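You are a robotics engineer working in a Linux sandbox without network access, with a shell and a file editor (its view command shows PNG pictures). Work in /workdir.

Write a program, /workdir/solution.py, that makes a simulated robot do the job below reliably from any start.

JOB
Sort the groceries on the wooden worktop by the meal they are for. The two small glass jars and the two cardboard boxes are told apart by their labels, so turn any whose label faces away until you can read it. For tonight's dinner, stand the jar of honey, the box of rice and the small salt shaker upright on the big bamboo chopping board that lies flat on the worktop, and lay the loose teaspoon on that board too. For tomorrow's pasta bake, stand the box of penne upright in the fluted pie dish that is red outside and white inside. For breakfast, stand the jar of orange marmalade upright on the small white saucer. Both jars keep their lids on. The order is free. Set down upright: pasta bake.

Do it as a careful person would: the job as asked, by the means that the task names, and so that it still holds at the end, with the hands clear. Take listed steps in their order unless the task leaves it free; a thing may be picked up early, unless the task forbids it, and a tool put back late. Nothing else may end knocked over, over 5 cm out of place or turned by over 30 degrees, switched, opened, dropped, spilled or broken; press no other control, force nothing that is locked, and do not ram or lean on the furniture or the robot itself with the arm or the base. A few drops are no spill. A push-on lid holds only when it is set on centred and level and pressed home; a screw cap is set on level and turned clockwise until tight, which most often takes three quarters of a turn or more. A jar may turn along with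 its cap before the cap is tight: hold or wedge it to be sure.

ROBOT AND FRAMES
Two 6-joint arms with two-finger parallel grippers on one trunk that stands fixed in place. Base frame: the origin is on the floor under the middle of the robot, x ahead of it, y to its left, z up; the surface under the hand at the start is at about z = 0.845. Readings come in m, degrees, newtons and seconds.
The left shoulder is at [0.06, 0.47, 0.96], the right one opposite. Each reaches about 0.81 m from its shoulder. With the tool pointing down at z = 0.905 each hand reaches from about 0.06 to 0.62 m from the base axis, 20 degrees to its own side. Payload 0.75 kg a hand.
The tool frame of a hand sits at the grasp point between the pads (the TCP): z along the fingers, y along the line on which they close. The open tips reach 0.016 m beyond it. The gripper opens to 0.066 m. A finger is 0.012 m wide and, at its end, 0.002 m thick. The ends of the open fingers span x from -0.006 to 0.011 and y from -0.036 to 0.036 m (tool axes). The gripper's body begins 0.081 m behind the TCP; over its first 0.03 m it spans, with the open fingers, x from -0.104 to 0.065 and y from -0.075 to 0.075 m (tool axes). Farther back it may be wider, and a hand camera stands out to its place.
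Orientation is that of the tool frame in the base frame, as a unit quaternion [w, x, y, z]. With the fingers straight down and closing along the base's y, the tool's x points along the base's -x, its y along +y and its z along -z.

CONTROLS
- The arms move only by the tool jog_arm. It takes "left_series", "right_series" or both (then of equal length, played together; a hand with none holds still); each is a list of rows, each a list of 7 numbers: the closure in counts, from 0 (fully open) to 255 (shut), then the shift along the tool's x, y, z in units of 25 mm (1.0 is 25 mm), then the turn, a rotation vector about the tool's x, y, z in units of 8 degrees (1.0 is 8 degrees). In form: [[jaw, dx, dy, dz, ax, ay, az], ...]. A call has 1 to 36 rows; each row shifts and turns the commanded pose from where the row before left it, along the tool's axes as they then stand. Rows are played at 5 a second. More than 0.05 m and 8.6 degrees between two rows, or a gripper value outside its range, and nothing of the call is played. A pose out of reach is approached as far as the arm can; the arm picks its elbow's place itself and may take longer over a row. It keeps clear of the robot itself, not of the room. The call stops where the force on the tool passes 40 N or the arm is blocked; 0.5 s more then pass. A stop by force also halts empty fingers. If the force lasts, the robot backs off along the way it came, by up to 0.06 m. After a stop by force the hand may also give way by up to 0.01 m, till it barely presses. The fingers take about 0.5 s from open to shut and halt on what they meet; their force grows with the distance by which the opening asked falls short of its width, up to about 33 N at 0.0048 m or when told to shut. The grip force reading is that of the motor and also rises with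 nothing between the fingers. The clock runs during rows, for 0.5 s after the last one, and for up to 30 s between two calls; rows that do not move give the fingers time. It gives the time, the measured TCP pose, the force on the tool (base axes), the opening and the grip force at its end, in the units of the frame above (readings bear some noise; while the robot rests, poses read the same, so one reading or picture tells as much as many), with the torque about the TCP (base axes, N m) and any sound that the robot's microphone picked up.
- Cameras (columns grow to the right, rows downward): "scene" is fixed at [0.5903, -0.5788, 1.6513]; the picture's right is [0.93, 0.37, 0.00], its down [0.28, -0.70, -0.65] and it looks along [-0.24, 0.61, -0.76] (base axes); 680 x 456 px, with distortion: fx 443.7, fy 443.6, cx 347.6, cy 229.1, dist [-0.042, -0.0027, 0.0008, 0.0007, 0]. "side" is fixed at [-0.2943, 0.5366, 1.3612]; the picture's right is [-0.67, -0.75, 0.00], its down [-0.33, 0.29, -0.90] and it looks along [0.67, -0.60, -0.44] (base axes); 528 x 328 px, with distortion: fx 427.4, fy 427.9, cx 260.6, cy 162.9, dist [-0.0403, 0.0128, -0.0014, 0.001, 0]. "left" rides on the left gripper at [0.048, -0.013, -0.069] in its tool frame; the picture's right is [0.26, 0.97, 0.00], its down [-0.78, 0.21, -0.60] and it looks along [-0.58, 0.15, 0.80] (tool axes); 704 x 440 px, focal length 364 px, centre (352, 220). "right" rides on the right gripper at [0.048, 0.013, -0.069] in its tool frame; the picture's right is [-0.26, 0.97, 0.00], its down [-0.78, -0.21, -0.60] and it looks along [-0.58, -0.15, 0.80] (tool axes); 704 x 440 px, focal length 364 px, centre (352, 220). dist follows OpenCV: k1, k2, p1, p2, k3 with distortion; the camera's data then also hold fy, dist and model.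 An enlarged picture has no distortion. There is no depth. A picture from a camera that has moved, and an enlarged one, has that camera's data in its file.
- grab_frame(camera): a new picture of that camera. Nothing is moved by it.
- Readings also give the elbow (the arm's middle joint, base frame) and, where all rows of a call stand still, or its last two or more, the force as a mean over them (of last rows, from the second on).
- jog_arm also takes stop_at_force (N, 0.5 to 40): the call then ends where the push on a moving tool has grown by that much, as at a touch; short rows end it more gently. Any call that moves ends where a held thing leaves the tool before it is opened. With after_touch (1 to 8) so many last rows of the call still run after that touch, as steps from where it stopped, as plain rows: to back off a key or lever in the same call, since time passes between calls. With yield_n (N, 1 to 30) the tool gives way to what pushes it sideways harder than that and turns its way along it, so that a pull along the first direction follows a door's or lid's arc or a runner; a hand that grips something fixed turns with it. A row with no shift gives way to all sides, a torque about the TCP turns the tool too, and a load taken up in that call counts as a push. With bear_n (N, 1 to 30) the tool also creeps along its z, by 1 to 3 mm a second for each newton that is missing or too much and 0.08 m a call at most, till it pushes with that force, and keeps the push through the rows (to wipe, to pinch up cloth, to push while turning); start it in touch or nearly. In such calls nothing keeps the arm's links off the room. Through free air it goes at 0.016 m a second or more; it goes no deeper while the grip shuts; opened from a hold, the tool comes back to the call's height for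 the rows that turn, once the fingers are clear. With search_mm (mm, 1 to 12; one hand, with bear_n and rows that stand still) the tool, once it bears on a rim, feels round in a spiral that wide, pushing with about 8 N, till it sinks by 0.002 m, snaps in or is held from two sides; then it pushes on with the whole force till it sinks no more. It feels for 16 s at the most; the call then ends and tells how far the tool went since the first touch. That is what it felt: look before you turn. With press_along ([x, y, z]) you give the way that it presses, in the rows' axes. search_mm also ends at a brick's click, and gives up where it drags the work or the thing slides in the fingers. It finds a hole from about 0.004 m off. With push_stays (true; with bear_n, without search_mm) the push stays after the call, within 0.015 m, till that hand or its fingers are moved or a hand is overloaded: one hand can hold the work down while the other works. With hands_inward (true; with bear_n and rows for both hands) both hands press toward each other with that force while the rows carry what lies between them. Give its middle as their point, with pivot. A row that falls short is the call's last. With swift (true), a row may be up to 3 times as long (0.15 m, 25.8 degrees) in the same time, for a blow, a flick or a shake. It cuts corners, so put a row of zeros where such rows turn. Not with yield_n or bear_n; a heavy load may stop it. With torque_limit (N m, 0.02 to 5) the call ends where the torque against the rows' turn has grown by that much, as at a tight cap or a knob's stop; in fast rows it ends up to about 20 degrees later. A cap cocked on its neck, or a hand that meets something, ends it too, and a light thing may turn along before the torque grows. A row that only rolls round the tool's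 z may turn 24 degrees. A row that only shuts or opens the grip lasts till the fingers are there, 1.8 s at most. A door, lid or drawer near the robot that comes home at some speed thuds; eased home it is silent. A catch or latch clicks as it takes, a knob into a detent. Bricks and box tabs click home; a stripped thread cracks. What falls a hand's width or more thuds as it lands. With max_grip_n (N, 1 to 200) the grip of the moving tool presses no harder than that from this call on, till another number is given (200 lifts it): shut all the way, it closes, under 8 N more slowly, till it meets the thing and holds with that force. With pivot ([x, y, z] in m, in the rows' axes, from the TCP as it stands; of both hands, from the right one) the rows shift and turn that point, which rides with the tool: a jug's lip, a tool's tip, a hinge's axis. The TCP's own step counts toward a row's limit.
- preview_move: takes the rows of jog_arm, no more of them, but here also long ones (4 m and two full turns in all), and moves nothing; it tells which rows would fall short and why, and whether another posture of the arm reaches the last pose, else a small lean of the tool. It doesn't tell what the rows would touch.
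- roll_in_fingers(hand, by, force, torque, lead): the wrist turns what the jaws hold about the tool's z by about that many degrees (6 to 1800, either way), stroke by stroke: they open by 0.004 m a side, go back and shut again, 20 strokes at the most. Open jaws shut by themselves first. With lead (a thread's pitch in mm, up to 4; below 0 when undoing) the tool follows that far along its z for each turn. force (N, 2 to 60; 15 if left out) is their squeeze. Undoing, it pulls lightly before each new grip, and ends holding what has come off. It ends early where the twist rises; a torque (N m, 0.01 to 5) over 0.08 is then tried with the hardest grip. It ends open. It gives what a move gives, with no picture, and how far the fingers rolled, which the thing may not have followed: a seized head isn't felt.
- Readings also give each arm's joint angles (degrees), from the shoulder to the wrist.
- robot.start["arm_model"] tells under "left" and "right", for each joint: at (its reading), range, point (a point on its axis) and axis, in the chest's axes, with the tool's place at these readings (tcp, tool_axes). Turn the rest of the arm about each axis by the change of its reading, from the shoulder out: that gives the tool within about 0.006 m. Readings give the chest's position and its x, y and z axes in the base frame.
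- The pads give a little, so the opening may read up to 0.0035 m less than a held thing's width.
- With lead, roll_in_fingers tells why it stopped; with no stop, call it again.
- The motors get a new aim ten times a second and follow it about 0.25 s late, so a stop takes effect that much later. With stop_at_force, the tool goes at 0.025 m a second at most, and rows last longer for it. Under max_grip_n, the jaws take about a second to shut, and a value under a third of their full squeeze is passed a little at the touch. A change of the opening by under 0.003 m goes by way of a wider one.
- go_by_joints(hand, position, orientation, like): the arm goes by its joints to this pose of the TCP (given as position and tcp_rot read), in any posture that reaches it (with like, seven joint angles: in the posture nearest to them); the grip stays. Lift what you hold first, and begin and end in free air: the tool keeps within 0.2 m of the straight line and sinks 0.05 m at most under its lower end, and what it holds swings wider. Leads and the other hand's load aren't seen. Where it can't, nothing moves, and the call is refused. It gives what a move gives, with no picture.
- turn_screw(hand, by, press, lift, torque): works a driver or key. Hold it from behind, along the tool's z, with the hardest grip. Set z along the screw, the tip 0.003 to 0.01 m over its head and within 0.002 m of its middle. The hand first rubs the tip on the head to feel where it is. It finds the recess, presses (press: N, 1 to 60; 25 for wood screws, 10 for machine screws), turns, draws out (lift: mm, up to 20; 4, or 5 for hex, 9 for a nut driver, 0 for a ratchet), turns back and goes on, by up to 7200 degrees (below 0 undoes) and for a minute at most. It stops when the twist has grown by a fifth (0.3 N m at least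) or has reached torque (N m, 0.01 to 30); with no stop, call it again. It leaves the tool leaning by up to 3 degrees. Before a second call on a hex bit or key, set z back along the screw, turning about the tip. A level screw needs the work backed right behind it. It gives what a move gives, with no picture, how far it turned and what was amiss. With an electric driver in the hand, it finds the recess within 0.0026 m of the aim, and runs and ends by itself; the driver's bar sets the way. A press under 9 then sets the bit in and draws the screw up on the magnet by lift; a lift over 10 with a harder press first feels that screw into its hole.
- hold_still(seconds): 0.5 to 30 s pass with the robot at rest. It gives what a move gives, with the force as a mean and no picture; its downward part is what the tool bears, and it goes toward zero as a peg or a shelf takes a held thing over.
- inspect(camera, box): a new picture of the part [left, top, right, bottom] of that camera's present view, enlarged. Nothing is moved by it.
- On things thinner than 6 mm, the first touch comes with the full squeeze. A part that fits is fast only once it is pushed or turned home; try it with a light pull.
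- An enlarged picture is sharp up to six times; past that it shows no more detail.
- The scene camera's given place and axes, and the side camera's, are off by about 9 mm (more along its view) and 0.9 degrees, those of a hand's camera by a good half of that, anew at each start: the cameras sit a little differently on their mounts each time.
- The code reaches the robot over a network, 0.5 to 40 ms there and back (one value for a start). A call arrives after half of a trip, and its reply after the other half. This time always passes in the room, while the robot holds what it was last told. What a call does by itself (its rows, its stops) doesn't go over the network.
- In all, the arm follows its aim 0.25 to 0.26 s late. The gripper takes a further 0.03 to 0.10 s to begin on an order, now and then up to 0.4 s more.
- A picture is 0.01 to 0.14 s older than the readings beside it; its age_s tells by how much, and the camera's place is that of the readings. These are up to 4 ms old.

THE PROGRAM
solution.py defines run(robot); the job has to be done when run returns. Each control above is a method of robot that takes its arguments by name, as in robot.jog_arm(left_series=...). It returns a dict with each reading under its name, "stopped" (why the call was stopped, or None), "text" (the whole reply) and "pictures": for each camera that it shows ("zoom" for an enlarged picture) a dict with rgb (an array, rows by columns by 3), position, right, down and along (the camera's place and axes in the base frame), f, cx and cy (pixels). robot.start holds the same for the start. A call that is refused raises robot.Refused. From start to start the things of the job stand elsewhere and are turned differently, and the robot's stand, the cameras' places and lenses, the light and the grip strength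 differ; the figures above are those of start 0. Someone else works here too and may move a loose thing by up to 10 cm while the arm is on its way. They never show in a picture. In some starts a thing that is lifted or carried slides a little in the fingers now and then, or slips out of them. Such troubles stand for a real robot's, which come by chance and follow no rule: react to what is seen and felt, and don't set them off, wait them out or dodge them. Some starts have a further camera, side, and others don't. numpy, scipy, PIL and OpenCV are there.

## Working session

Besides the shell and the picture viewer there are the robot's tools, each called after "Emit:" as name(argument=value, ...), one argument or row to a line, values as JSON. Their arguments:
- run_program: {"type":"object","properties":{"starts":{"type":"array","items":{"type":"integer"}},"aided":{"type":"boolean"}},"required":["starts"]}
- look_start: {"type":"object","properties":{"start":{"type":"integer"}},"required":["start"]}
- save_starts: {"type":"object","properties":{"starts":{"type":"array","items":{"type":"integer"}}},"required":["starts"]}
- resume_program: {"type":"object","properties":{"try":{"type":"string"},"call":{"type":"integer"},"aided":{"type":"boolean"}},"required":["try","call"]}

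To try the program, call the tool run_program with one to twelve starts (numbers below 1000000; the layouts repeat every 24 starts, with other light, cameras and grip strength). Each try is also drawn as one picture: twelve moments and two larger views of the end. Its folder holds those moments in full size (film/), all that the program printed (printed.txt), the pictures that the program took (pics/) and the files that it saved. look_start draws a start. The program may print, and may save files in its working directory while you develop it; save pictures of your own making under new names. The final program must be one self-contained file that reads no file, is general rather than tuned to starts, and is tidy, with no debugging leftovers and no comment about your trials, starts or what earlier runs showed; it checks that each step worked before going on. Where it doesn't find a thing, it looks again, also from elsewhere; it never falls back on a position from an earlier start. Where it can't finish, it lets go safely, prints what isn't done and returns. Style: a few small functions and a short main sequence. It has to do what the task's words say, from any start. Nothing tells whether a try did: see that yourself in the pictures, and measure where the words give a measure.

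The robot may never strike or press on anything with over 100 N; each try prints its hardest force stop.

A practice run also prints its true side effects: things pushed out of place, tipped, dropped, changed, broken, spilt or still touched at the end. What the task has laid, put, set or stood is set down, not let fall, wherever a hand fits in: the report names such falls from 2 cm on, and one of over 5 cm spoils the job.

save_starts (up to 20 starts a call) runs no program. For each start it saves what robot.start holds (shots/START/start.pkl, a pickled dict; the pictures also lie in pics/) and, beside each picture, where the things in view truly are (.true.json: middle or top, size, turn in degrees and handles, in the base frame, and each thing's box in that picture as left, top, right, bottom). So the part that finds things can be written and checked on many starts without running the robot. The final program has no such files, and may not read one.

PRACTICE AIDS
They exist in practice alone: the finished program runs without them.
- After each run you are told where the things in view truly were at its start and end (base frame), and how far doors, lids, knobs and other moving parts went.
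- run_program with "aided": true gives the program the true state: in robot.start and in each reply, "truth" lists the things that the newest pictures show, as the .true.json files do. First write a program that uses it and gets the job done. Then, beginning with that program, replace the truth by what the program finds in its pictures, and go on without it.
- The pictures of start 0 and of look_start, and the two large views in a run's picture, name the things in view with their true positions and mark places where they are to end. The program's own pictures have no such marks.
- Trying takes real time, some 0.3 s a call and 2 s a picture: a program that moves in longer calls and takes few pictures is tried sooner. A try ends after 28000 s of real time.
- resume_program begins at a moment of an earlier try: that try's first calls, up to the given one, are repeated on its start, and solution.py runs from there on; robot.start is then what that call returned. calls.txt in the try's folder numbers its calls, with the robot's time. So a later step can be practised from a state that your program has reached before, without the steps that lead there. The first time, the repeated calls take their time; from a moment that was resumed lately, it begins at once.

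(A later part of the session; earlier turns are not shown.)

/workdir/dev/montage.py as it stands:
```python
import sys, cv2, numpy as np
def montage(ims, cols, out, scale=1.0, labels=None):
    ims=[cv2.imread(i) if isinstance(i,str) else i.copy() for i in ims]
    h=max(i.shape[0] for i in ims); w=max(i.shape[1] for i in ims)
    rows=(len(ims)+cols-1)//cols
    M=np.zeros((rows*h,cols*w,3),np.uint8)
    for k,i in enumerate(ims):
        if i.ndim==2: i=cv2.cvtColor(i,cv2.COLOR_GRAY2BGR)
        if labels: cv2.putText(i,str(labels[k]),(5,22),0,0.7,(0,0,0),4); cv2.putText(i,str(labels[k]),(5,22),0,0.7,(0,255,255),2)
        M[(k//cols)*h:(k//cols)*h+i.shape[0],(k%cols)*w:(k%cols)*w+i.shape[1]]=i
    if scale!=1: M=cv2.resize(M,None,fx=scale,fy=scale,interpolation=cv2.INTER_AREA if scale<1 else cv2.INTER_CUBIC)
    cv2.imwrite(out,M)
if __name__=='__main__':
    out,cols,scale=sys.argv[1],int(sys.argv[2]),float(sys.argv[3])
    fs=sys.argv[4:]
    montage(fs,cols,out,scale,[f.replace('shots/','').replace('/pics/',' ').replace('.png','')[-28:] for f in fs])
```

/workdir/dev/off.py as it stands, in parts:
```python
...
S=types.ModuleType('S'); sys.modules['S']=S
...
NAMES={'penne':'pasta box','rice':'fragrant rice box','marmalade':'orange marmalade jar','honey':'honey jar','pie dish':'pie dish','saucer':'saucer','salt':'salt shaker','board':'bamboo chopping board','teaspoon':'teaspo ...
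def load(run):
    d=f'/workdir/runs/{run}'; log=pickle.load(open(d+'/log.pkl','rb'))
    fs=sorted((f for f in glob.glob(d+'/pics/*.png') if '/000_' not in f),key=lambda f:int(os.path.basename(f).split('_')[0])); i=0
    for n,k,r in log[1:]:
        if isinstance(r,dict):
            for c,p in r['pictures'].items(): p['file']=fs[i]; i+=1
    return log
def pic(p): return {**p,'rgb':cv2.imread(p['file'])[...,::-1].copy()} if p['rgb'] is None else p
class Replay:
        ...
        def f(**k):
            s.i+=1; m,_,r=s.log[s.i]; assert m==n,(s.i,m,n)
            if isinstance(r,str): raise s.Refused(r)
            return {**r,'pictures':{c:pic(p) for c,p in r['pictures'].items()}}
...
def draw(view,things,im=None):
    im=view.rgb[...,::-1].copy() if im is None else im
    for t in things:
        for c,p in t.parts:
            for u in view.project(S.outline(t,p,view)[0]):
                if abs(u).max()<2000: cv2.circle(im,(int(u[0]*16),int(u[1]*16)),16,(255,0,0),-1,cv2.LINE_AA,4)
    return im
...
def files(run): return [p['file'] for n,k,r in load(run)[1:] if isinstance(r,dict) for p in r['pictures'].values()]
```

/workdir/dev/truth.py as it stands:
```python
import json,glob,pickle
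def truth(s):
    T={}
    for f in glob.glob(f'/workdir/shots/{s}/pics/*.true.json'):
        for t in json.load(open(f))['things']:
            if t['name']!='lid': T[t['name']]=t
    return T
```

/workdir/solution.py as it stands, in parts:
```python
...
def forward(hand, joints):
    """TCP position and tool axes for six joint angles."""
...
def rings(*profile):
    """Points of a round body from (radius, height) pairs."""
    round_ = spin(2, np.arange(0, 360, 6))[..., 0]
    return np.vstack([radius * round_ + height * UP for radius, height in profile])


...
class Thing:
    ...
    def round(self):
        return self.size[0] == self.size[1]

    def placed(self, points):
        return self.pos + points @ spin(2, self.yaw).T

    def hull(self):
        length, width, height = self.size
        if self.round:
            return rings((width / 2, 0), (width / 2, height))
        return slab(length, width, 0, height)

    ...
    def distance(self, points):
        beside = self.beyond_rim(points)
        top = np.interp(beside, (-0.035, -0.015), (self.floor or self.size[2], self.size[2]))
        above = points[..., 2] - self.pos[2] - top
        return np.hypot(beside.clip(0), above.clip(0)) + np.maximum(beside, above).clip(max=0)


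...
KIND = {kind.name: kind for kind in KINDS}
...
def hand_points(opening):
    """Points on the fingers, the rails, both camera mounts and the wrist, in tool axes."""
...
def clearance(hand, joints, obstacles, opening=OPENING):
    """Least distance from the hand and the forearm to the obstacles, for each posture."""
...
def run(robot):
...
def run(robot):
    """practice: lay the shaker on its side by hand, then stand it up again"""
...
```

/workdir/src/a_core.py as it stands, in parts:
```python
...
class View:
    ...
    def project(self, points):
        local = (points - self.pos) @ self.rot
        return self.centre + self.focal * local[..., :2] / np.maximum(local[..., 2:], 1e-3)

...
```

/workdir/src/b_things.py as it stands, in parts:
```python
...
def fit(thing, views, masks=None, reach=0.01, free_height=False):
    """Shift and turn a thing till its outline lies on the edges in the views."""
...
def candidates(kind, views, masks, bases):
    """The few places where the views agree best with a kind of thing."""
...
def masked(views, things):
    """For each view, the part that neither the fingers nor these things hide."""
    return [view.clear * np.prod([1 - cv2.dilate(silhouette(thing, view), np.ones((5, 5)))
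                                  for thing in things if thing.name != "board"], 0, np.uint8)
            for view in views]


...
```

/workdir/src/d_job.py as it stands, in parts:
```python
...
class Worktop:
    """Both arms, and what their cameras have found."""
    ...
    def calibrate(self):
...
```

```bash
cd /workdir && cat > dev/touch.py <<'E'
import sys,pickle,numpy as np
sys.path.insert(0,'/workdir')
import solution as S
np.set_printoptions(suppress=True,precision=3,linewidth=200)
def show(run,i,name):
    log=pickle.load(open(run+'/log.pkl','rb'))
    r=log[i][2]; d=r['dev']; t=[t for t in r['truth'] if t['name']==name][0]
    pos,rot=S.forward(d['hand'],d['q']+d['errors'])
    c=np.array(t['centre']); kind=S.KIND[{'honey jar':'honey','pasta box':'penne'}[name]]
    th=S.replace(kind,pos=np.r_[c[:2]+OFF[run[-2:]],S.TABLE],yaw=t['yaw'])
    pts=pos+S.hand_points(0.035)@rot.T
    dist=th.distance(pts); k=dist.argmin()
    lean=np.degrees(np.arctan2(rot[2,0],-rot[2,2]))
    top=th.placed(S.rings((0.03,kind.size[2]))[::8]) if kind.round else th.placed(th.hull())[1::2]
    print(run,i,d['hand'],'lean %.0f'%lean,'tcp',pos,'min %.0f'%(dist[k]*1e3),S.hand_points(0.035)[k],'clear %.0f'%(1e3*S.clearance(d['hand'],d['q']+d['errors'],[th],0.035)),'q',(d['q']+d['errors']).round(0))
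    print('  top in tool axes',((top-pos)@rot*1e3).round(0).tolist())
OFF={'18':np.array([.005,.008]),'33':0,'37':0,'41':0}
for a in [('18',74,'honey jar'),('18',226,'honey jar'),('18',304,'pasta box'),('33',74,'honey jar'),('33',141,'honey jar'),('37',74,'honey jar'),('37',173,'honey jar'),('41',74,'honey jar')]:
    show('runs/020_start'+a[0],*a[1:])
E
python3 dev/touch.py; grep -h "FIND 18" runs/020_start{33,37,41}/trace.txt | cut -c1-140; grep -h PLAN runs/020_start*/trace.txt | cut -c1-120
```

```text
runs/020_start18 74 left lean -40 tcp [0.309 0.149 0.939] min 48 [-0.003 -0.021  0.016] clear 48 q [ 61.  36.  69. -19. 111. 150.]
  top in tool axes [[-97.0, -30.0, 75.0], [-97.0, -6.0, 76.0], [-84.0, 12.0, 64.0], [-65.0, 10.0, 49.0], [-54.0, -9.0, 39.0], [-57.0, -33.0, 42.0], [-73.0, -46.0, 55.0], [-91.0, -40.0, 70.0]]
runs/020_start18 226 left lean -21 tcp [0.369 0.181 0.909] min 39 [-0.003  0.021  0.016] clear 39 q [ 45.  31.  77.  -5.  92. 166.]
  top in tool axes [[-104.0, -19.0, 2.0], [-116.0, 2.0, 6.0], [-109.0, 26.0, 4.0], [-88.0, 36.0, -4.0], [-67.0, 26.0, -12.0], [-60.0, 3.0, -15.0], [-71.0, -18.0, -11.0], [-93.0, -24.0, -2.0]]
runs/020_start18 304 left lean 15 tcp [0.394 0.063 0.903] min 13 [ 0.065  0.03  -0.075] clear 13 q [  53.   28.   81.   -7.   57. -154.]
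  top in tool axes [[85.0, 20.0, -114.0], [133.0, -6.0, -101.0], [140.0, 128.0, -98.0], [188.0, 102.0, -86.0]]
runs/020_start33 74 right lean -36 tcp [0.28  0.051 0.942] min 45 [-0.003  0.021  0.016] clear 45 q [ 77.  30.  76. -35.  56.  70.]
  top in tool axes [[-51.0, 14.0, 34.0], [-54.0, -10.0, 36.0], [-71.0, -24.0, 48.0], [-90.0, -18.0, 61.0], [-99.0, 4.0, 68.0], [-92.0, 27.0, 63.0], [-73.0, 36.0, 50.0], [-56.0, 25.0, 37.0]]
runs/020_start33 141 right lean -40 tcp [0.275 0.061 0.886] min 48 [-0.003  0.021  0.016] clear 37 q [ 80.  38.  76. -45.  55.  87.]
  top in tool axes [[-87.0, 14.0, -2.0], [-90.0, -10.0, 0.0], [-106.0, -23.0, 14.0], [-124.0, -16.0, 29.0], [-132.0, 6.0, 36.0], [-125.0, 28.0, 30.0], [-108.0, 37.0, 15.0], [-91.0, 25.0, 1.0]]
runs/020_start37 74 left lean -40 tcp [0.306 0.117 0.905] min 52 [-0.003 -0.021  0.016] clear 52 q [ 66.  40.  69. -24. 103. 142.]
  top in tool axes [[-79.0, -20.0, 14.0], [-90.0, -40.0, 23.0], [-109.0, -43.0, 39.0], [-123.0, -27.0, 51.0], [-123.0, -2.0, 51.0], [-109.0, 14.0, 39.0], [-90.0, 12.0, 24.0], [-79.0, -8.0, 15.0]]
runs/020_start37 173 left lean -40 tcp [0.337 0.116 0.916] min 45 [-0.003  0.021  0.016] clear 45 q [ 65.  37.  72. -31.  96. 128.]
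  top in tool axes [[-66.0, 34.0, 18.0], [-80.0, 18.0, 30.0], [-99.0, 21.0, 45.0], [-109.0, 42.0, 54.0], [-104.0, 65.0, 50.0], [-88.0, 77.0, 36.0], [-70.0, 68.0, 22.0], [-63.0, 46.0, 16.0]]
runs/020_start41 74 left lean -40 tcp [0.366 0.116 0.912] min 49 [-0.003  0.021  0.016] clear 49 q [ 62.  40.  67. -33.  96. 126.]
  top in tool axes [[-93.0, -6.0, 36.0], [-111.0, 2.0, 51.0], [-118.0, 25.0, 57.0], [-109.0, 47.0, 50.0], [-91.0, 53.0, 35.0], [-75.0, 40.0, 22.0], [-72.0, 16.0, 19.0], [-84.0, -3.0, 29.0]]
[62 p20] FIND 18 penne 0.60 e(0,-1) | rice 0.64 e(0,2) | marma 0.70 e(-0,-0) | honey 0.60 e(0,1) | pie d 0.67 e(2,-1) | sauce 0.69 e(-0,-0) 
[62 p20] FIND 18 penne 0.56 e(2,-4) | rice 0.30 e(9,-29) | marma 0.50 e(0,-3) | honey 0.40 e(6,-1) | pie d 0.77 e(4,-6) | sauce 0.78 e(2,-3)
[62 p20] FIND 18 penne 0.53 e(0,-5) | rice 0.64 e(3,-3) | marma 0.58 e(-0,-5) | honey 0.53 e(3,-4) | pie d 0.74 e(2,-7) | sauce 0.81 e(1,-4)
[62 p20] PLAN salt 11.6 ('left', 50, -90) [  0.31    0.15    0.845 -90.    -90.   ]
[117 p33] PLAN salt 16.4 ('left', 30, 91) [   0.37     0.15     0.845 -105.     -90.   ]
[156 p41] PLAN salt 13.3 ('left', 50, 45) [   0.28     0.15     0.845 -180.     -90.   ]
[213 p54] PLAN salt 48.5 ('left', -20, -178) [  0.37    0.18    0.845 -60.      0.   ]
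[251 p61] PLAN salt 50.9 ('left', 0, -60) [  0.34    0.12    0.845 135.      0.   ]
[288 p68] PLAN salt 66.3 ('left', 15, -42) [  0.4     0.06    0.845 -30.      0.   ]
[329 p76] PLAN salt 19.1 ('left', 30, -29) [   0.34     0.15     0.845 -150.     -90.   ]
[62 p20] PLAN salt 12.5 ('right', 50, -30) [   0.28     0.06     0.845 -165.     -90.   ]
[123 p26] PLAN salt 11.2 ('right', 50, -30) [   0.28     0.06     0.845 -165.     -90.   ]
[181 p39] PLAN salt 20.5 ('right', -20, -165) [   0.37     0.       0.845 -105.       0.   ]
[220 p47] PLAN salt 17.9 ('right', -50, -109) [  0.28    0.03    0.845 -15.     90.   ]
[62 p20] PLAN salt 12.5 ('left', 50, -105) [   0.31     0.12     0.845 -105.     -90.   ]
[117 p33] PLAN salt 14.1 ('left', 30, 74) [   0.43     0.03     0.845 -180.     -90.   ]
[161 p42] PLAN salt 9.3 ('left', 50, -90) [   0.34     0.12     0.845 -120.     -90.   ]
[222 p55] PLAN salt 19.2 ('left', 0, -113) [  0.4     0.06    0.845 -15.      0.   ]
[259 p62] PLAN salt 45.7 ('left', 15, -24) [  0.34    0.12    0.845 120.      0.   ]
[296 p73] PLAN salt 45.5 ('left', 15, -24) [  0.34    0.12    0.845 120.      0.   ]
[330 p83] PLAN salt 45.6 ('left', 15, -25) [  0.34    0.12    0.845 120.      0.   ]
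[367 p94] PLAN salt 45.6 ('left', 15, -24) [  0.34    0.12    0.845 120.      0.   ]
[62 p20] PLAN salt 13.9 ('left', 50, -90) [   0.37     0.12     0.845 -120.     -90.   ]
[119 p33] PLAN salt 25.9 ('left', 30, 59) [   0.43     0.09     0.845 -150.     -90.   ]
[158 p41] PLAN salt 13.0 ('left', 40, 0) [   0.37     0.12     0.845 -120.     -90.   ]
[212 p54] PLAN salt 34.1 ('left', 30, 58) [ 0.43   0.09   0.845 30.     0.   ]
[251 p62] PLAN salt 18.1 ('left', 30, 44) [   0.37     0.12     0.845 -180.     -90.   ]
```

```bash
cd /workdir && grep -E "GAIN|FIND|TRACK|SETBACK|DISTURBED|PLAN" runs/020_start37/trace.txt | cut -c1-235 | head -40; grep -E "GAIN|FIND 18" runs/018_start37/trace.txt | cut -c1-235
```

```text
[6 p1] GAIN 0.96
[35 p11] GAIN 0.96
[62 p20] TRACK 18  MISSING ['penne', 'rice', 'marmalade', 'honey', 'pie dish', 'saucer', 'salt', 'board', 'teaspoon']
[62 p20] FIND 18 penne 0.56 e(2,-4) | rice 0.30 e(9,-29) | marma 0.50 e(0,-3) | honey 0.40 e(6,-1) | pie d 0.77 e(4,-6) | sauce 0.78 e(2,-3) | salt 0.63 e(2,-4) | board 0.48 e(4,-5) | teasp 0.68 e(4,-3) MISSING []
[62 p20] PLAN salt 12.5 ('left', 50, -105) [   0.31     0.12     0.845 -105.     -90.   ]
[99 p27] TRACK 2 penne 0.53 e(2,-4) | rice 0.36 e(7,-13) | marma 0.57 e(-0,-3) | honey 0.54 e(3,-1) | pie d 0.83 e(4,-6) | sauce 0.71 e(3,-3) | board 0.49 e(3,-5) | teasp 0.69 e(4,-3) MISSING ['salt']
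[117 p33] TRACK 6 penne 0.59 e(1,-4) | rice 0.34 e(7,-22) | marma 0.53 e(0,-3) | honey 0.49 e(3,-2) | pie d 0.79 e(3,-6) | sauce 0.69 e(2,-3) | board 0.48 e(4,-5) | teasp 0.67 e(4,-3) MISSING ['salt']
[117 p33] FIND 6 penne 0.59 e(1,-4) | rice 0.34 e(7,-22) | marma 0.53 e(0,-3) | honey 0.49 e(3,-2) | pie d 0.79 e(3,-6) | sauce 0.69 e(2,-3) | FALLEN 0.50 e(1,-9) | board 0.48 e(4,-5) | teasp 0.67 e(4,-3) MISSING []
[117 p33] PLAN salt 14.1 ('left', 30, 74) [   0.43     0.03     0.845 -180.     -90.   ]
[161 p42] TRACK 2 penne 0.51 e(1,-4) | rice 0.45 e(6,-6) | marma 0.55 e(-0,-3) | honey 0.53 e(4,-1) | pie d 0.83 e(3,-6) | sauce 0.70 e(3,-3) | salt 0.56 e(2,-6) | board 0.50 e(3,-5) | teasp 0.71 e(4,-3) MISSING []
[161 p42] PLAN salt 9.3 ('left', 50, -90) [   0.34     0.12     0.845 -120.     -90.   ]
[204 p49] TRACK 2 penne 0.53 e(1,-4) | rice 0.56 e(5,-3) | marma 0.57 e(-0,-3) | honey 0.53 e(4,-0) | pie d 0.84 e(3,-6) | sauce 0.71 e(3,-3) | board 0.50 e(3,-5) | teasp 0.69 e(4,-3) MISSING ['salt']
[222 p55] TRACK 6 penne 0.60 e(1,-4) | rice 0.57 e(5,-3) | marma 0.53 e(-0,-3) | honey 0.48 e(4,-1) | pie d 0.79 e(3,-6) | sauce 0.70 e(2,-3) | board 0.49 e(4,-5) | teasp 0.66 e(4,-3) MISSING ['salt']
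[222 p55] FIND 6 penne 0.60 e(1,-4) | rice 0.57 e(5,-3) | marma 0.53 e(-0,-3) | honey 0.48 e(4,-1) | pie d 0.79 e(3,-6) | sauce 0.70 e(2,-3) | FALLEN 0.47 e(3,-4) | board 0.49 e(4,-5) | teasp 0.66 e(4,-3) MISSING []
[222 p55] PLAN salt 19.2 ('left', 0, -113) [  0.4     0.06    0.845 -15.      0.   ]
[259 p62] TRACK 2 penne 0.52 e(1,-4) | rice 0.57 e(5,-3) | marma 0.56 e(-0,-3) | honey 0.53 e(4,-1) | pie d 0.84 e(3,-6) | sauce 0.70 e(3,-3) | FALLEN 0.66 e(3,-5) | board 0.52 e(3,-5) | teasp 0.70 e(4,-3) MISSING []
[259 p62] PLAN salt 45.7 ('left', 15, -24) [  0.34    0.12    0.845 120.      0.   ]
[269 p65] DISTURBED penne 0.99 rice 0.39
[269 p65] SETBACK its way is not as planned
[278 p67] TRACK 2 penne 0.52 e(2,-4) | rice 0.55 e(5,-3) | marma 0.56 e(-0,-3) | honey 0.53 e(4,-1) | pie d 0.83 e(3,-6) | sauce 0.71 e(3,-3) | board 0.49 e(3,-5) | teasp 0.70 e(4,-4) MISSING ['salt']
[296 p73] TRACK 6 penne 0.58 e(1,-4) | rice 0.55 e(5,-3) | marma 0.52 e(-0,-3) | honey 0.49 e(3,-1) | pie d 0.79 e(3,-6) | sauce 0.71 e(2,-3) | board 0.47 e(3,-5) | teasp 0.66 e(4,-3) MISSING ['salt']
[296 p73] FIND 6 penne 0.58 e(1,-4) | rice 0.55 e(5,-3) | marma 0.52 e(-0,-3) | honey 0.49 e(3,-1) | pie d 0.79 e(3,-6) | sauce 0.71 e(2,-3) | FALLEN 0.66 e(2,-5) | board 0.47 e(3,-5) | teasp 0.66 e(4,-3) MISSING []
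[296 p73] PLAN salt 45.5 ('left', 15, -24) [  0.34    0.12    0.845 120.      0.   ]
[303 p75] DISTURBED penne 0.95 rice 0.38
[303 p75] SETBACK its way is not as planned
[312 p77] TRACK 2 penne 0.52 e(2,-4) | rice 0.58 e(5,-3) | marma 0.56 e(0,-3) | honey 0.53 e(4,-1) | pie d 0.83 e(3,-6) | sauce 0.70 e(3,-3) | board 0.49 e(3,-5) | teasp 0.68 e(4,-3) MISSING ['salt']
[330 p83] TRACK 6 penne 0.58 e(1,-4) | rice 0.56 e(5,-3) | marma 0.52 e(-0,-3) | honey 0.49 e(3,-1) | pie d 0.79 e(3,-6) | sauce 0.70 e(2,-3) | board 0.48 e(3,-5) | teasp 0.67 e(4,-3) MISSING ['salt']
[330 p83] FIND 6 penne 0.58 e(1,-4) | rice 0.56 e(5,-3) | marma 0.52 e(-0,-3) | honey 0.49 e(3,-1) | pie d 0.79 e(3,-6) | sauce 0.70 e(2,-3) | FALLEN 0.64 e(3,-5) | board 0.48 e(3,-5) | teasp 0.67 e(4,-3) MISSING []
[330 p83] PLAN salt 45.6 ('left', 15, -25) [  0.34    0.12    0.845 120.      0.   ]
[340 p86] DISTURBED penne 0.95 rice 0.33
[340 p86] SETBACK its way is not as planned
[349 p88] TRACK 2 penne 0.52 e(1,-4) | rice 0.58 e(5,-3) | marma 0.55 e(-0,-3) | honey 0.55 e(4,-1) | pie d 0.83 e(3,-6) | sauce 0.70 e(3,-3) | board 0.54 e(3,-5) | teasp 0.69 e(4,-3) MISSING ['salt']
[367 p94] TRACK 6 penne 0.59 e(1,-4) | rice 0.58 e(5,-3) | marma 0.52 e(-0,-3) | honey 0.49 e(3,-1) | pie d 0.79 e(3,-6) | sauce 0.69 e(3,-3) | board 0.49 e(3,-5) | teasp 0.66 e(4,-3) MISSING ['salt']
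[367 p94] FIND 6 penne 0.59 e(1,-4) | rice 0.58 e(5,-3) | marma 0.52 e(-0,-3) | honey 0.49 e(3,-1) | pie d 0.79 e(3,-6) | sauce 0.69 e(3,-3) | FALLEN 0.65 e(2,-5) | board 0.49 e(3,-5) | teasp 0.66 e(4,-3) MISSING []
[367 p94] PLAN salt 45.6 ('left', 15, -24) [  0.34    0.12    0.845 120.      0.   ]
[410 p102] TRACK 2 penne 0.52 e(1,-4) | rice 0.56 e(5,-3) | marma 0.54 e(-0,-3) | honey 0.53 e(3,-4) | pie d 0.83 e(3,-6) | sauce 0.71 e(3,-3) | FALLEN 0.58 e(2,-3) | board 0.48 e(3,-5) | teasp 0.68 e(4,-3) MISSING []
[58 p18] FIND 18 penne 0.57 e(2,-4) | rice 0.35 e(7,-20) | marma 0.50 e(0,-3) | honey 0.40 e(5,-1) | pie d 0.77 e(4,-6) | sauce 0.77 e(3,-3) | salt 0.65 e(3,-4) | board 0.50 e(4,-5) | teasp 0.69 e(4,-3) MISSING []
```

```bash
cd /workdir && cat dev/off.py dev/cal.py; ls runs/020_start37/pics | sed -n '1,6p;118,132p'
```

```text
"""offline helpers: load the sources and a run's log"""
import sys,glob,pickle,types,os,time; sys.path.insert(0,'/workdir/dev')
import numpy as np, cv2
from montage import montage
from truth import truth
np.set_printoptions(suppress=True,linewidth=200,precision=3)
S=types.ModuleType('S'); sys.modules['S']=S
_src=''.join(open(f).read() for f in sorted(glob.glob('/workdir/src/*.py'))); open('/tmp/S.py','w').write(_src)
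exec(compile(_src,'/tmp/S.py','exec'),S.__dict__)
NAMES={'penne':'pasta box','rice':'fragrant rice box','marmalade':'orange marmalade jar','honey':'honey jar','pie dish':'pie dish','saucer':'saucer','salt':'salt shaker','board':'bamboo chopping board','teaspoon':'teaspoon'}
def load(run):
    d=f'/workdir/runs/{run}'; log=pickle.load(open(d+'/log.pkl','rb'))
    fs=sorted((f for f in glob.glob(d+'/pics/*.png') if '/000_' not in f),key=lambda f:int(os.path.basename(f).split('_')[0])); i=0
    for n,k,r in log[1:]:
        if isinstance(r,dict):
            for c,p in r['pictures'].items(): p['file']=fs[i]; i+=1
    return log
def pic(p): return {**p,'rgb':cv2.imread(p['file'])[...,::-1].copy()} if p['rgb'] is None else p
class Replay:
    class Refused(Exception): pass
    def __init__(s,run): s.log=load(run); s.start=s.log[0][2]; s.i=0
    def __getattr__(s,n):
        def f(**k):
            s.i+=1; m,_,r=s.log[s.i]; assert m==n,(s.i,m,n)
            if isinstance(r,str): raise s.Refused(r)
            return {**r,'pictures':{c:pic(p) for c,p in r['pictures'].items()}}
        return f
def draw(view,things,im=None):
    im=view.rgb[...,::-1].copy() if im is None else im
    for t in things:
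        for c,p in t.parts:
            for u in view.project(S.outline(t,p,view)[0]):
                if abs(u).max()<2000: cv2.circle(im,(int(u[0]*16),int(u[1]*16)),16,(255,0,0),-1,cv2.LINE_AA,4)
    return im
def views_of(run,idx=None):
    """rebuild the Views of a run: picture numbers (1-based) -> View"""
    log=load(run); rb=Replay.__new__(Replay); rb.start=log[0][2]; P=[(i,r) for i,(n,k,r) in enumerate(log) if n=='grab_frame']; out=[]
    for n in idx:
        i,r=P[n-1]; d=r['dev']; arm=S.Arm(rb,d['hand']); arm.eye,arm.errors,arm.width=d['eye'],d['errors'],d['width']
        v=S.View(arm,pic(r['pictures'][d['hand']]),d['q']); v.things={k.name:S.replace(k,pos=d['things'][k.name][0],yaw=d['things'][k.name][1]) for k in S.KINDS if k.name in d['things']}
        v.truth={t['name']:t for t in r.get('truth',[])}; out.append(v)
    return out
def files(run): return [p['file'] for n,k,r in load(run)[1:] if isinstance(r,dict) for p in r['pictures'].values()]
"""replay the calibration of runs with the present sources; print errors against the truth"""
from off import *
import resource
for run in sys.argv[1:]:
    rb=Replay(run); top=S.Worktop(rb); t=time.process_time()
    rb.i=next(i for i,(n,k,r) in enumerate(rb.log) if n=='grab_frame')-3
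    top.calibrate(); T=truth(int(run.split('start')[1])%24)
    print(run,' | '.join('%s %.2f (%.0f,%.0f)'%(n[:4],q.match,*(q.pos[:2]-T[NAMES[n]]['centre'][:2])*1e3) for n,q in top.things.items()),len(top.things),top.unread,'%.0fs'%(time.process_time()-t),resource.getrusage(resource.RUSAGE_SELF).ru_maxrss//1024,'MB'); del top,rb
000_left.json
000_left.png
000_right.json
000_right.png
000_scene.json
000_scene.png
255_right.png
260_left.json
260_left.png
262_right.json
262_right.png
268_left.json
268_left.png
272_right.json
272_right.png
274_left.json
274_left.png
293_left.json
293_left.png
295_right.json
295_right.png
```

```bash
cd /workdir && cat > dev/cal.py <<'E'
"""replay the calibration of runs with the present sources; print errors against the truth"""
from off import *
class Cal:
    """plays back only the calibration pictures of a run"""
    class Refused(Exception): pass
    def __init__(s,run):
        s.log=load(run); s.start=s.log[0][2]
        P=[i for i,(n,k,r) in enumerate(s.log) if n=='grab_frame']
        old=s.log[P[9]][1]['camera']=='right'
        s.P=[P[0]]+P[:9]+[P[9]]+P[9:18] if old else P[:20]; s.k=0
    def go_by_joints(s,**k): return {**s.log[s.P[s.k]-1][2],'stopped':None}
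    hold_still=go_by_joints
    def grab_frame(s,camera):
        r=s.log[s.P[s.k]][2]; s.k+=1; return {**r,'pictures':{c:pic(p) for c,p in r['pictures'].items()}}
def calibrated(run):
    top=S.Worktop(Cal(run)); top.calibrate(); return top
if __name__=='__main__':
  for run in sys.argv[1:]:
    top=calibrated(run); T=truth(int(run.split('start')[1])%24)
    E={n:(q.pos[:2]-T[NAMES[n]]['centre'][:2])*1e3 for n,q in top.things.items()}; m=np.median(list(E.values()),0)
    print(run,m.round(0),' '.join('%s %.2f(%.0f)'%(n[:3],q.match,np.linalg.norm(E[n]-m)) for n,q in top.things.items()),len(top.things),''.join(u[0] for u in top.unread),flush=True); del top
E
cat > /tmp/a.py <<'E'
import sys; sys.path.insert(0,'/workdir/dev')
from cal import *
top=calibrated('020_start37')
print(top.things['rice'].pos,top.things['rice'].yaw,truth(13)[NAMES['rice']])
ims=[]
for v in top.anchors:
    u=v.project(top.things['rice'].pos+[0,0,.1])
    if 0<u[0]<704 and 0<u[1]<440:
        im=draw(v,[top.things['rice']]); im=cv2.copyMakeBorder(im,120,120,120,120,0); ims.append(cv2.resize(im[int(u[1]):int(u[1])+240,int(u[0]):int(u[0])+240],None,fx=1.3,fy=1.3))
ims+= [ims[0]*0]*(-len(ims)%4)
cv2.imwrite('/workdir/view/a.png',np.vstack([np.hstack(ims[i:i+4]) for i in range(0,len(ims),4)]))
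F=files('020_start37'); cv2.imwrite('/workdir/view/b.png',np.hstack([cv2.imread(F[61]),cv2.imread(F[64])]))
E
python3 /tmp/a.py
```

```text
[0.348 0.342 0.845] 98.49112084839489 {'name': 'fragrant rice box', 'centre': [0.339, 0.371, 0.93], 'size': [0.115, 0.048, 0.17], 'yaw': -82.0, 'tilt': 0, 'foot_top_z': [0.845, 1.015], 'box': [395, 39, 639, 182]}
```

View /workdir/view/a.png

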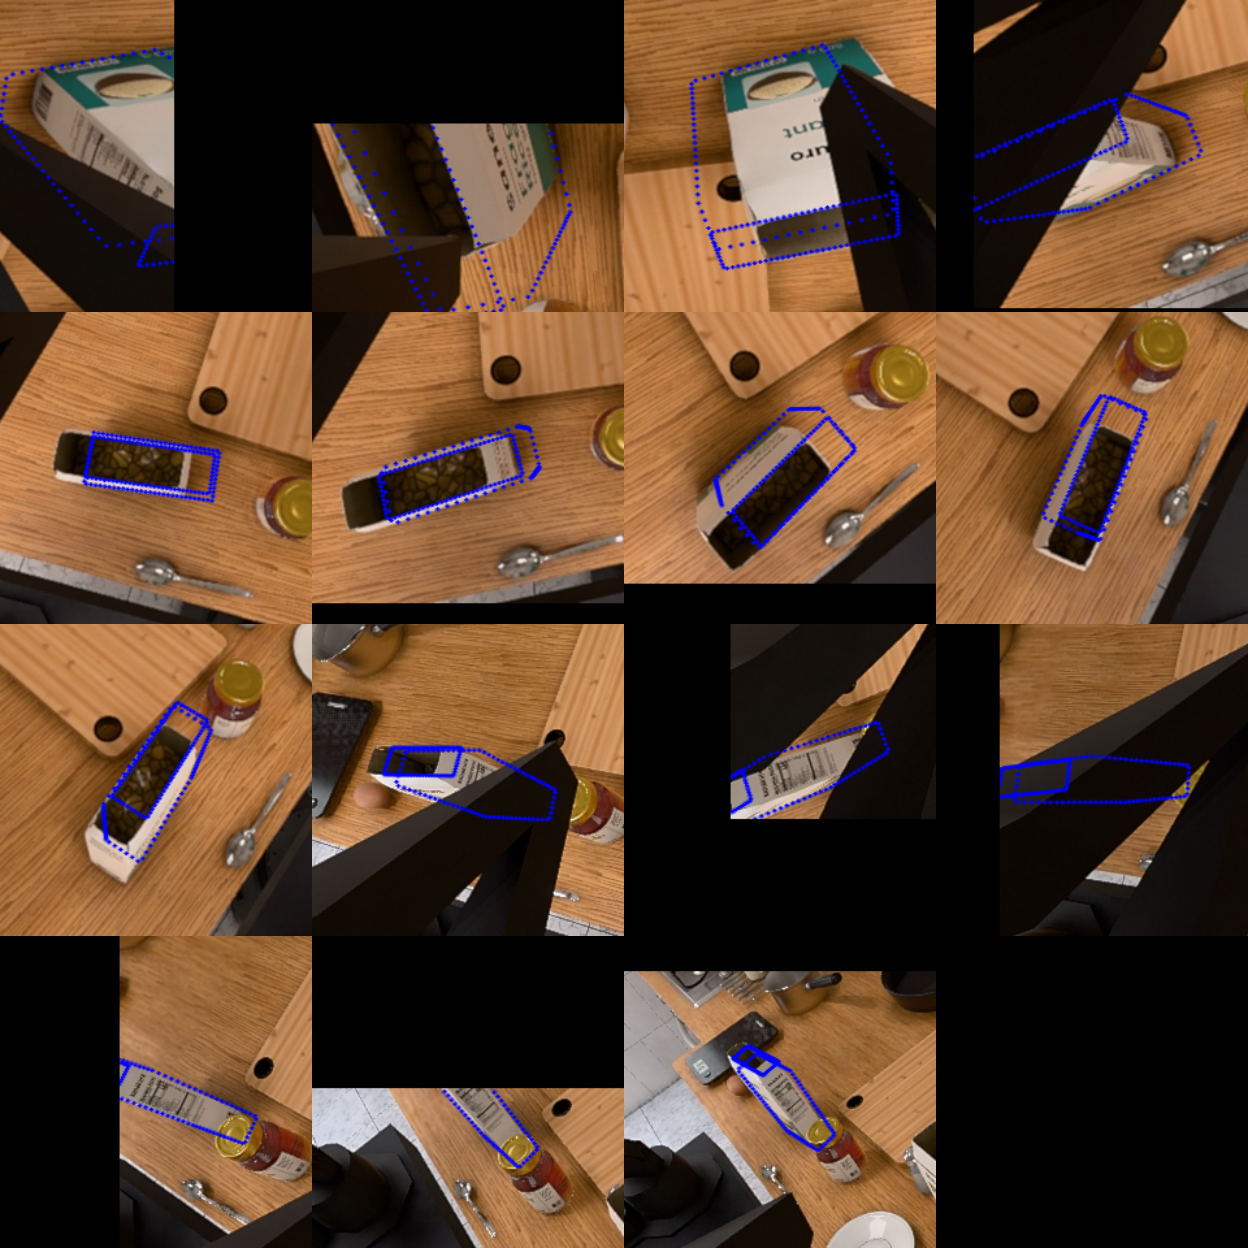

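View /workdir/view/b.png

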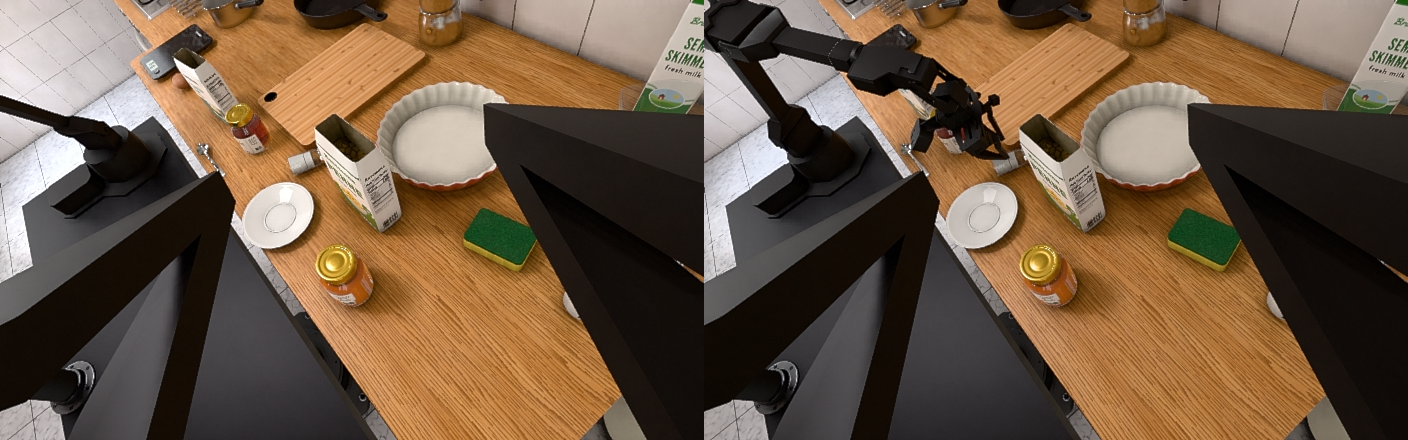

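```bash
cd /workdir && nproc && free -g | head -2 && ls runs | grep -E "^0(11|14|15|16|17|18|19)" > /tmp/runs.txt; wc -l /tmp/runs.txt; time (cat /tmp/runs.txt | OMP_NUM_THREADS=1 timeout 570 xargs -P 3 -n 4 python3 dev/cal.py > /tmp/cal0.txt 2>&1); sort /tmp/cal0.txt | cut -c1-170
```

```text
2
               total        used        free      shared  buff/cache   available
Mem:               3           0           3           0           0           3
53 /tmp/runs.txt
                                              ~~~~^^^^^^^^^^^^^^^^^^^
                                              ~~~~^^^^^^^^^^^^^^^^^^^
                  ~~~^^^^^
                  ~~~^^^^^
          ~~~~^^^^^
          ~~~~^^^^^
    d=f'/workdir/runs/{run}'; log=pickle.load(open(d+'/log.pkl','rb'))
    d=f'/workdir/runs/{run}'; log=pickle.load(open(d+'/log.pkl','rb'))
    s.log=load(run); s.start=s.log[0][2]
    s.log=load(run); s.start=s.log[0][2]
    top=S.Worktop(Cal(run)); top.calibrate(); return top
    top=S.Worktop(Cal(run)); top.calibrate(); return top
    top=calibrated(run); T=truth(int(run.split('start')[1])%24)
    top=calibrated(run); T=truth(int(run.split('start')[1])%24)
  File "/workdir/dev/cal.py", line 16, in calibrated
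  File "/workdir/dev/cal.py", line 16, in calibrated
  File "/workdir/dev/cal.py", line 19, in <module>
  File "/workdir/dev/cal.py", line 19, in <module>
  File "/workdir/dev/cal.py", line 7, in __init__
  File "/workdir/dev/cal.py", line 7, in __init__
  File "/workdir/dev/off.py", line 12, in load
  File "/workdir/dev/off.py", line 12, in load
011_start0 [-0. -1.] pen 0.00(2) ric 0.00(0) mar 0.00(1) hon 0.00(0) pie 0.00(2) sau 0.00(1) sal 0.00(0) boa 0.00(0) tea 0.00(0) 9 m
011_start1 [3. 4.] pen 0.00(2) ric 0.00(2) mar 0.00(2) hon 0.00(3) pie 0.00(3) sau 0.00(1) sal 0.00(0) boa 0.00(3) tea 0.00(2) 9 h
011_start2 [-5. -2.] pen 0.00(1) ric 0.00(2) mar 0.00(4) hon 0.00(1) pie 0.00(3) sau 0.00(1) sal 0.00(1) boa 0.00(2) tea 0.00(2) 9 h
011_start3 [-1. -3.] pen 0.00(2) ric 0.00(2) mar 0.00(4) hon 0.00(0) pie 0.00(4) sau 0.00(2) sal 0.00(0) boa 0.00(3) tea 0.00(1) 9 m
011_start4 [ 6. -2.] pen 0.00(2) ric 0.00(4) mar 0.00(3) hon 0.00(3) pie 0.00(4) sau 0.00(1) sal 0.00(0) boa 0.00(3) tea 0.00(3) 9 hm
011_start5 [ 2. -2.] pen 0.00(1) ric 0.00(2) mar 0.00(3) hon 0.00(3) pie 0.00(1) sau 0.00(1) sal 0.00(0) boa 0.00(1) tea 0.00(2) 9 h
014_start10 [-1. -1.] pen 0.00(1) ric 0.00(2) mar 0.00(2) hon 0.00(1) pie 0.00(2) sau 0.00(1) sal 0.00(1) boa 0.00(1) tea 0.00(1) 9 rm
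014_start12 [-6.  3.] pen 0.00(2) ric 0.00(3) mar 0.00(1) hon 0.00(2) pie 0.00(4) sau 0.00(1) sal 0.00(0) boa 0.00(2) tea 0.00(2) 9 m
014_start13 [ 3. -3.] pen 0.00(2) ric 0.00(1) mar 0.00(3) hon 0.00(0) pie 0.00(2) sau 0.00(1) sal 0.00(1) boa 0.00(2) tea 0.00(1) 9 
014_start14 [-2.  9.] pen 0.00(5) ric 0.00(3) mar 0.00(5) hon 0.00(2) pie 0.00(5) sau 0.00(2) sal 0.00(0) boa 0.00(3) tea 0.00(1) 9 h
014_start6 [-3.  1.] pen 0.00(2) ric 0.00(1) mar 0.00(2) hon 0.00(3) pie 0.00(4) sau 0.00(1) sal 0.00(0) boa 0.00(2) tea 0.00(1) 9 m
015_start15 [-2. -7.] pen 0.00(1) ric 0.00(1) mar 0.00(1) hon 0.00(1) pie 0.00(1) sau 0.00(0) sal 0.00(0) boa 0.00(1) tea 0.00(1) 9 m
015_start16 [5. 2.] pen 0.00(0) ric 0.00(1) mar 0.00(1) hon 0.00(3) pie 0.00(2) sau 0.00(0) sal 0.00(1) boa 0.00(1) tea 0.00(1) 9 
015_start17 [ 1. -5.] pen 0.00(2) ric 0.00(2) mar 0.00(3) hon 0.00(1) pie 0.00(2) sau 0.00(1) sal 0.00(1) boa 0.00(1) tea 0.00(1) 9 
015_start6 [-3.  1.] pen 0.00(2) ric 0.00(1) mar 0.00(2) hon 0.00(3) pie 0.00(4) sau 0.00(1) sal 0.00(0) boa 0.00(1) tea 0.00(1) 9 m
015_start7 [2. 6.] pen 0.00(4) ric 0.00(2) mar 0.00(4) hon 0.00(2) pie 0.00(4) sau 0.00(2) sal 0.00(2) boa 0.00(2) tea 0.00(1) 9 hm
016_start17 [ 1. -5.] pen 0.00(1) ric 0.00(2) mar 0.00(2) hon 0.00(2) pie 0.00(2) sau 0.00(1) sal 0.00(1) boa 0.00(1) tea 0.00(1) 9 
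016_start18 [6. 7.] pen 0.00(2) ric 0.00(3) mar 0.00(2) hon 0.00(2) pie 0.00(4) sau 0.00(1) sal 0.00(0) boa 0.00(3) tea 0.00(3) 9 hm
016_start19 [-1. -3.] pen 0.00(1) ric 0.00(0) mar 0.00(1) hon 0.00(2) pie 0.00(1) sau 0.00(1) sal 0.00(1) boa 0.00(1) tea 0.00(1) 9 m
016_start20 [-0.  3.] pen 0.00(2) ric 0.00(4) mar 0.00(2) hon 0.00(2) pie 0.00(4) sau 0.00(1) sal 0.00(0) boa 0.00(2) tea 0.00(1) 9 m
016_start21 [-3. -0.] pen 0.00(1) ric 0.00(1) mar 0.00(2) hon 0.00(3) pie 0.00(2) sau 0.00(1) sal 0.00(0) boa 0.00(1) tea 0.00(0) 9 
016_start22 [-2. -1.] pen 0.00(0) ric 0.00(1) mar 0.00(0) hon 0.00(0) pie 0.00(2) sau 0.00(0) sal 0.00(0) boa 0.00(1) tea 0.00(1) 9 hm
016_start23 [ 1. -3.] pen 0.00(1) ric 0.00(1) mar 0.00(3) hon 0.00(2) pie 0.00(2) sau 0.00(1) sal 0.00(1) boa 0.00(2) tea 0.00(2) 9 h
016_start6 [-3.  1.] pen 0.00(2) ric 0.00(1) mar 0.00(2) hon 0.00(2) pie 0.00(3) sau 0.00(1) sal 0.00(0) boa 0.00(1) tea 0.00(0) 9 m
017_start24 [-0. -0.] pen 0.00(1) ric 0.00(1) mar 0.00(1) hon 0.00(1) pie 0.00(2) sau 0.00(1) sal 0.00(0) boa 0.00(1) tea 0.00(0) 9 m
017_start25 [4. 4.] pen 0.00(2) ric 0.00(3) mar 0.00(1) hon 0.00(2) pie 0.00(3) sau 0.00(1) sal 0.00(0) boa 0.00(3) tea 0.00(2) 9 h
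017_start26 [-5. -2.] pen 0.00(1) ric 0.00(1) mar 0.00(3) hon 0.00(1) pie 0.00(3) sau 0.00(0) sal 0.00(1) boa 0.00(2) tea 0.00(2) 9 h
017_start27 [-1. -3.] pen 0.00(2) ric 0.00(3) mar 0.00(4) hon 0.00(0) pie 0.00(4) sau 0.00(2) sal 0.00(0) boa 0.00(3) tea 0.00(1) 9 m
017_start28 [ 6. -2.] pen 0.00(2) ric 0.00(4) mar 0.00(4) hon 0.00(2) pie 0.00(4) sau 0.00(1) sal 0.00(1) boa 0.00(3) tea 0.00(2) 9 mh
017_start29 [ 2. -1.] pen 0.00(0) ric 0.00(2) mar 0.00(2) hon 0.00(1) pie 0.00(1) sau 0.00(1) sal 0.00(0) boa 0.00(2) tea 0.00(1) 9 h
017_start30 [-3.  1.] pen 0.00(1) ric 0.00(1) mar 0.00(1) hon 0.00(2) pie 0.00(2) sau 0.00(1) sal 0.00(1) boa 0.00(1) tea 0.00(1) 9 m
017_start31 [2. 6.] pen 0.00(3) ric 0.00(2) mar 0.00(4) hon 0.00(2) pie 0.00(4) sau 0.00(2) sal 0.00(2) boa 0.00(3) tea 0.00(1) 9 mh
018_start32 [-2. -1.] pen 0.00(2) ric 0.00(4) mar 0.00(3) hon 0.00(1) pie 0.00(3) sau 0.00(1) sal 0.00(0) boa 0.00(3) tea 0.00(2) 9 m
018_start33 [-0. -0.] pen 0.00(1) ric 0.00(2) mar 0.00(0) hon 0.00(1) pie 0.00(2) sau 0.00(0) sal 0.00(1) boa 0.00(0) tea 0.00(2) 9 h
018_start34 [-1. -1.] pen 0.00(1) ric 0.00(3) mar 0.00(2) hon 0.00(1) pie 0.00(2) sau 0.00(1) sal 0.00(1) boa 0.00(1) tea 0.00(2) 9 mr
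018_start35 [-4.  1.] pen 0.00(2) ric 0.00(2) mar 0.00(2) hon 0.00(1) pie 0.00(4) sau 0.00(1) sal 0.00(1) boa 0.00(1) tea 0.00(1) 9 m
018_start36 [-6.  3.] pen 0.00(2) ric 0.00(3) mar 0.00(2) hon 0.00(2) pie 0.00(3) sau 0.00(1) sal 0.00(0) boa 0.00(2) tea 0.00(3) 9 m
018_start37 [ 3. -4.] pen 0.00(2) ric 0.00(23) mar 0.00(3) hon 0.00(4) pie 0.00(2) sau 0.00(2) sal 0.00(1) boa 0.00(1) tea 0.00(1) 9 
018_start38 [-2.  9.] pen 0.00(4) ric 0.00(3) mar 0.00(5) hon 0.00(2) pie 0.00(5) sau 0.00(2) sal 0.00(0) boa 0.00(4) tea 0.00(1) 9 h
018_start39 [-2. -6.] pen 0.00(1) ric 0.00(1) mar 0.00(1) hon 0.00(1) pie 0.00(1) sau 0.00(0) sal 0.00(1) boa 0.00(1) tea 0.00(1) 9 m
019_start32 [-1. -1.] pen 0.00(2) ric 0.00(3) mar 0.00(3) hon 0.00(1) pie 0.00(2) sau 0.00(2) sal 0.00(1) boa 0.00(3) tea 0.00(2) 9 m
019_start40 [5. 1.] pen 0.00(0) ric 0.00(1) mar 0.00(1) hon 0.00(2) pie 0.00(2) sau 0.00(1) sal 0.00(1) boa 0.00(1) tea 0.00(1) 9 
019_start41 [ 2. -5.] pen 0.00(1) ric 0.00(2) mar 0.00(2) hon 0.00(2) pie 0.00(2) sau 0.00(1) sal 0.00(1) boa 0.00(1) tea 0.00(0) 9 
019_start42 [7. 7.] pen 0.00(1) ric 0.00(4) mar 0.00(2) hon 0.00(2) pie 0.00(3) sau 0.00(1) sal 0.00(0) boa 0.00(4) tea 0.00(4) 9 hm
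019_start43 [-1. -4.] pen 0.00(1) ric 0.00(0) mar 0.00(2) hon 0.00(1) pie 0.00(1) sau 0.00(1) sal 0.00(0) boa 0.00(0) tea 0.00(1) 9 m
019_start44 [-0.  2.] pen 0.00(2) ric 0.00(4) mar 0.00(2) hon 0.00(2) pie 0.00(4) sau 0.00(1) sal 0.00(0) boa 0.00(3) tea 0.00(1) 9 m
019_start45 [-3. -0.] pen 0.00(1) ric 0.00(2) mar 0.00(2) hon 0.00(2) pie 0.00(2) sau 0.00(1) sal 0.00(0) boa 0.00(1) tea 0.00(1) 9 
019_start46 [-2. -1.] pen 0.00(0) ric 0.00(1) mar 0.00(2) hon 0.00(4) pie 0.00(2) sau 0.00(0) sal 0.00(0) boa 0.00(1) tea 0.00(1) 9 hm
FileNotFoundError: [Errno 2] No such file or directory: '/workdir/runs/014_start11/log.pkl'
FileNotFoundError: [Errno 2] No such file or directory: '/workdir/runs/014_start7/log.pkl'
Traceback (most recent call last):
Traceback (most recent call last):
real	6m39.324s
user	12m56.889s
sys	0m9.741s
```

```bash
cd /workdir && cat > /tmp/a.py <<'E'
import sys; sys.path.insert(0,'/workdir/dev')
from cal import *
top=calibrated('020_start37'); V=top.anchors
M=S.masked(V,[top.things['penne']])
for r in S.candidates(S.KIND['rice'],V,M,[]):
    a=S.fit(r,V,M); b=S.fit(r,V,M,reach=0.02); c=S.fit(a,V,M,reach=0.03)
    print(r.pos,r.yaw,'%.2f'%r.match,'|',a.pos,'%.2f'%a.match,'|',b.pos,'%.2f'%b.match,'|',c.pos,'%.2f'%c.match)
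rows=[]
for v in [V[i] for i in (3,4,5,6,7,8)]:
    u=v.project(top.things['rice'].pos+[0,0,.1]).astype(int)
    cr=lambda im:cv2.copyMakeBorder(im,100,100,100,100,0)[u[1]:u[1]+200,u[0]:u[0]+200]
    rows.append(np.vstack([cr(v.rgb[...,::-1])]+[cr(cv2.cvtColor(v.classes[c],cv2.COLOR_GRAY2BGR)) for c in ('dark','card')]))
cv2.imwrite('/workdir/view/a.png',np.hstack(rows))
E
python3 /tmp/a.py
```

```text
[0.345 0.34  0.845] 96.0 0.37 | [0.348 0.342 0.845] 0.30 | [0.344 0.368 0.845] 0.58 | [0.344 0.369 0.845] 0.57
[ 0.57  -0.58   0.845] 90.0 0.24 | [ 0.584 -0.567  0.845] 0.10 | [ 0.587 -0.55   0.845] 0.12 | [ 0.583 -0.523  0.845] 0.17
[ 0.638 -0.5    0.845] 162.0 0.23 | [ 0.643 -0.501  0.845] 0.07 | [ 0.613 -0.499  0.845] 0.10 | [ 0.615 -0.5    0.845] 0.10
[ 0.793 -0.473  0.845] 102.0 0.22 | [ 0.803 -0.46   0.845] 0.04 | [ 0.802 -0.45   0.845] 0.05 | [ 0.788 -0.437  0.845] 0.05
```

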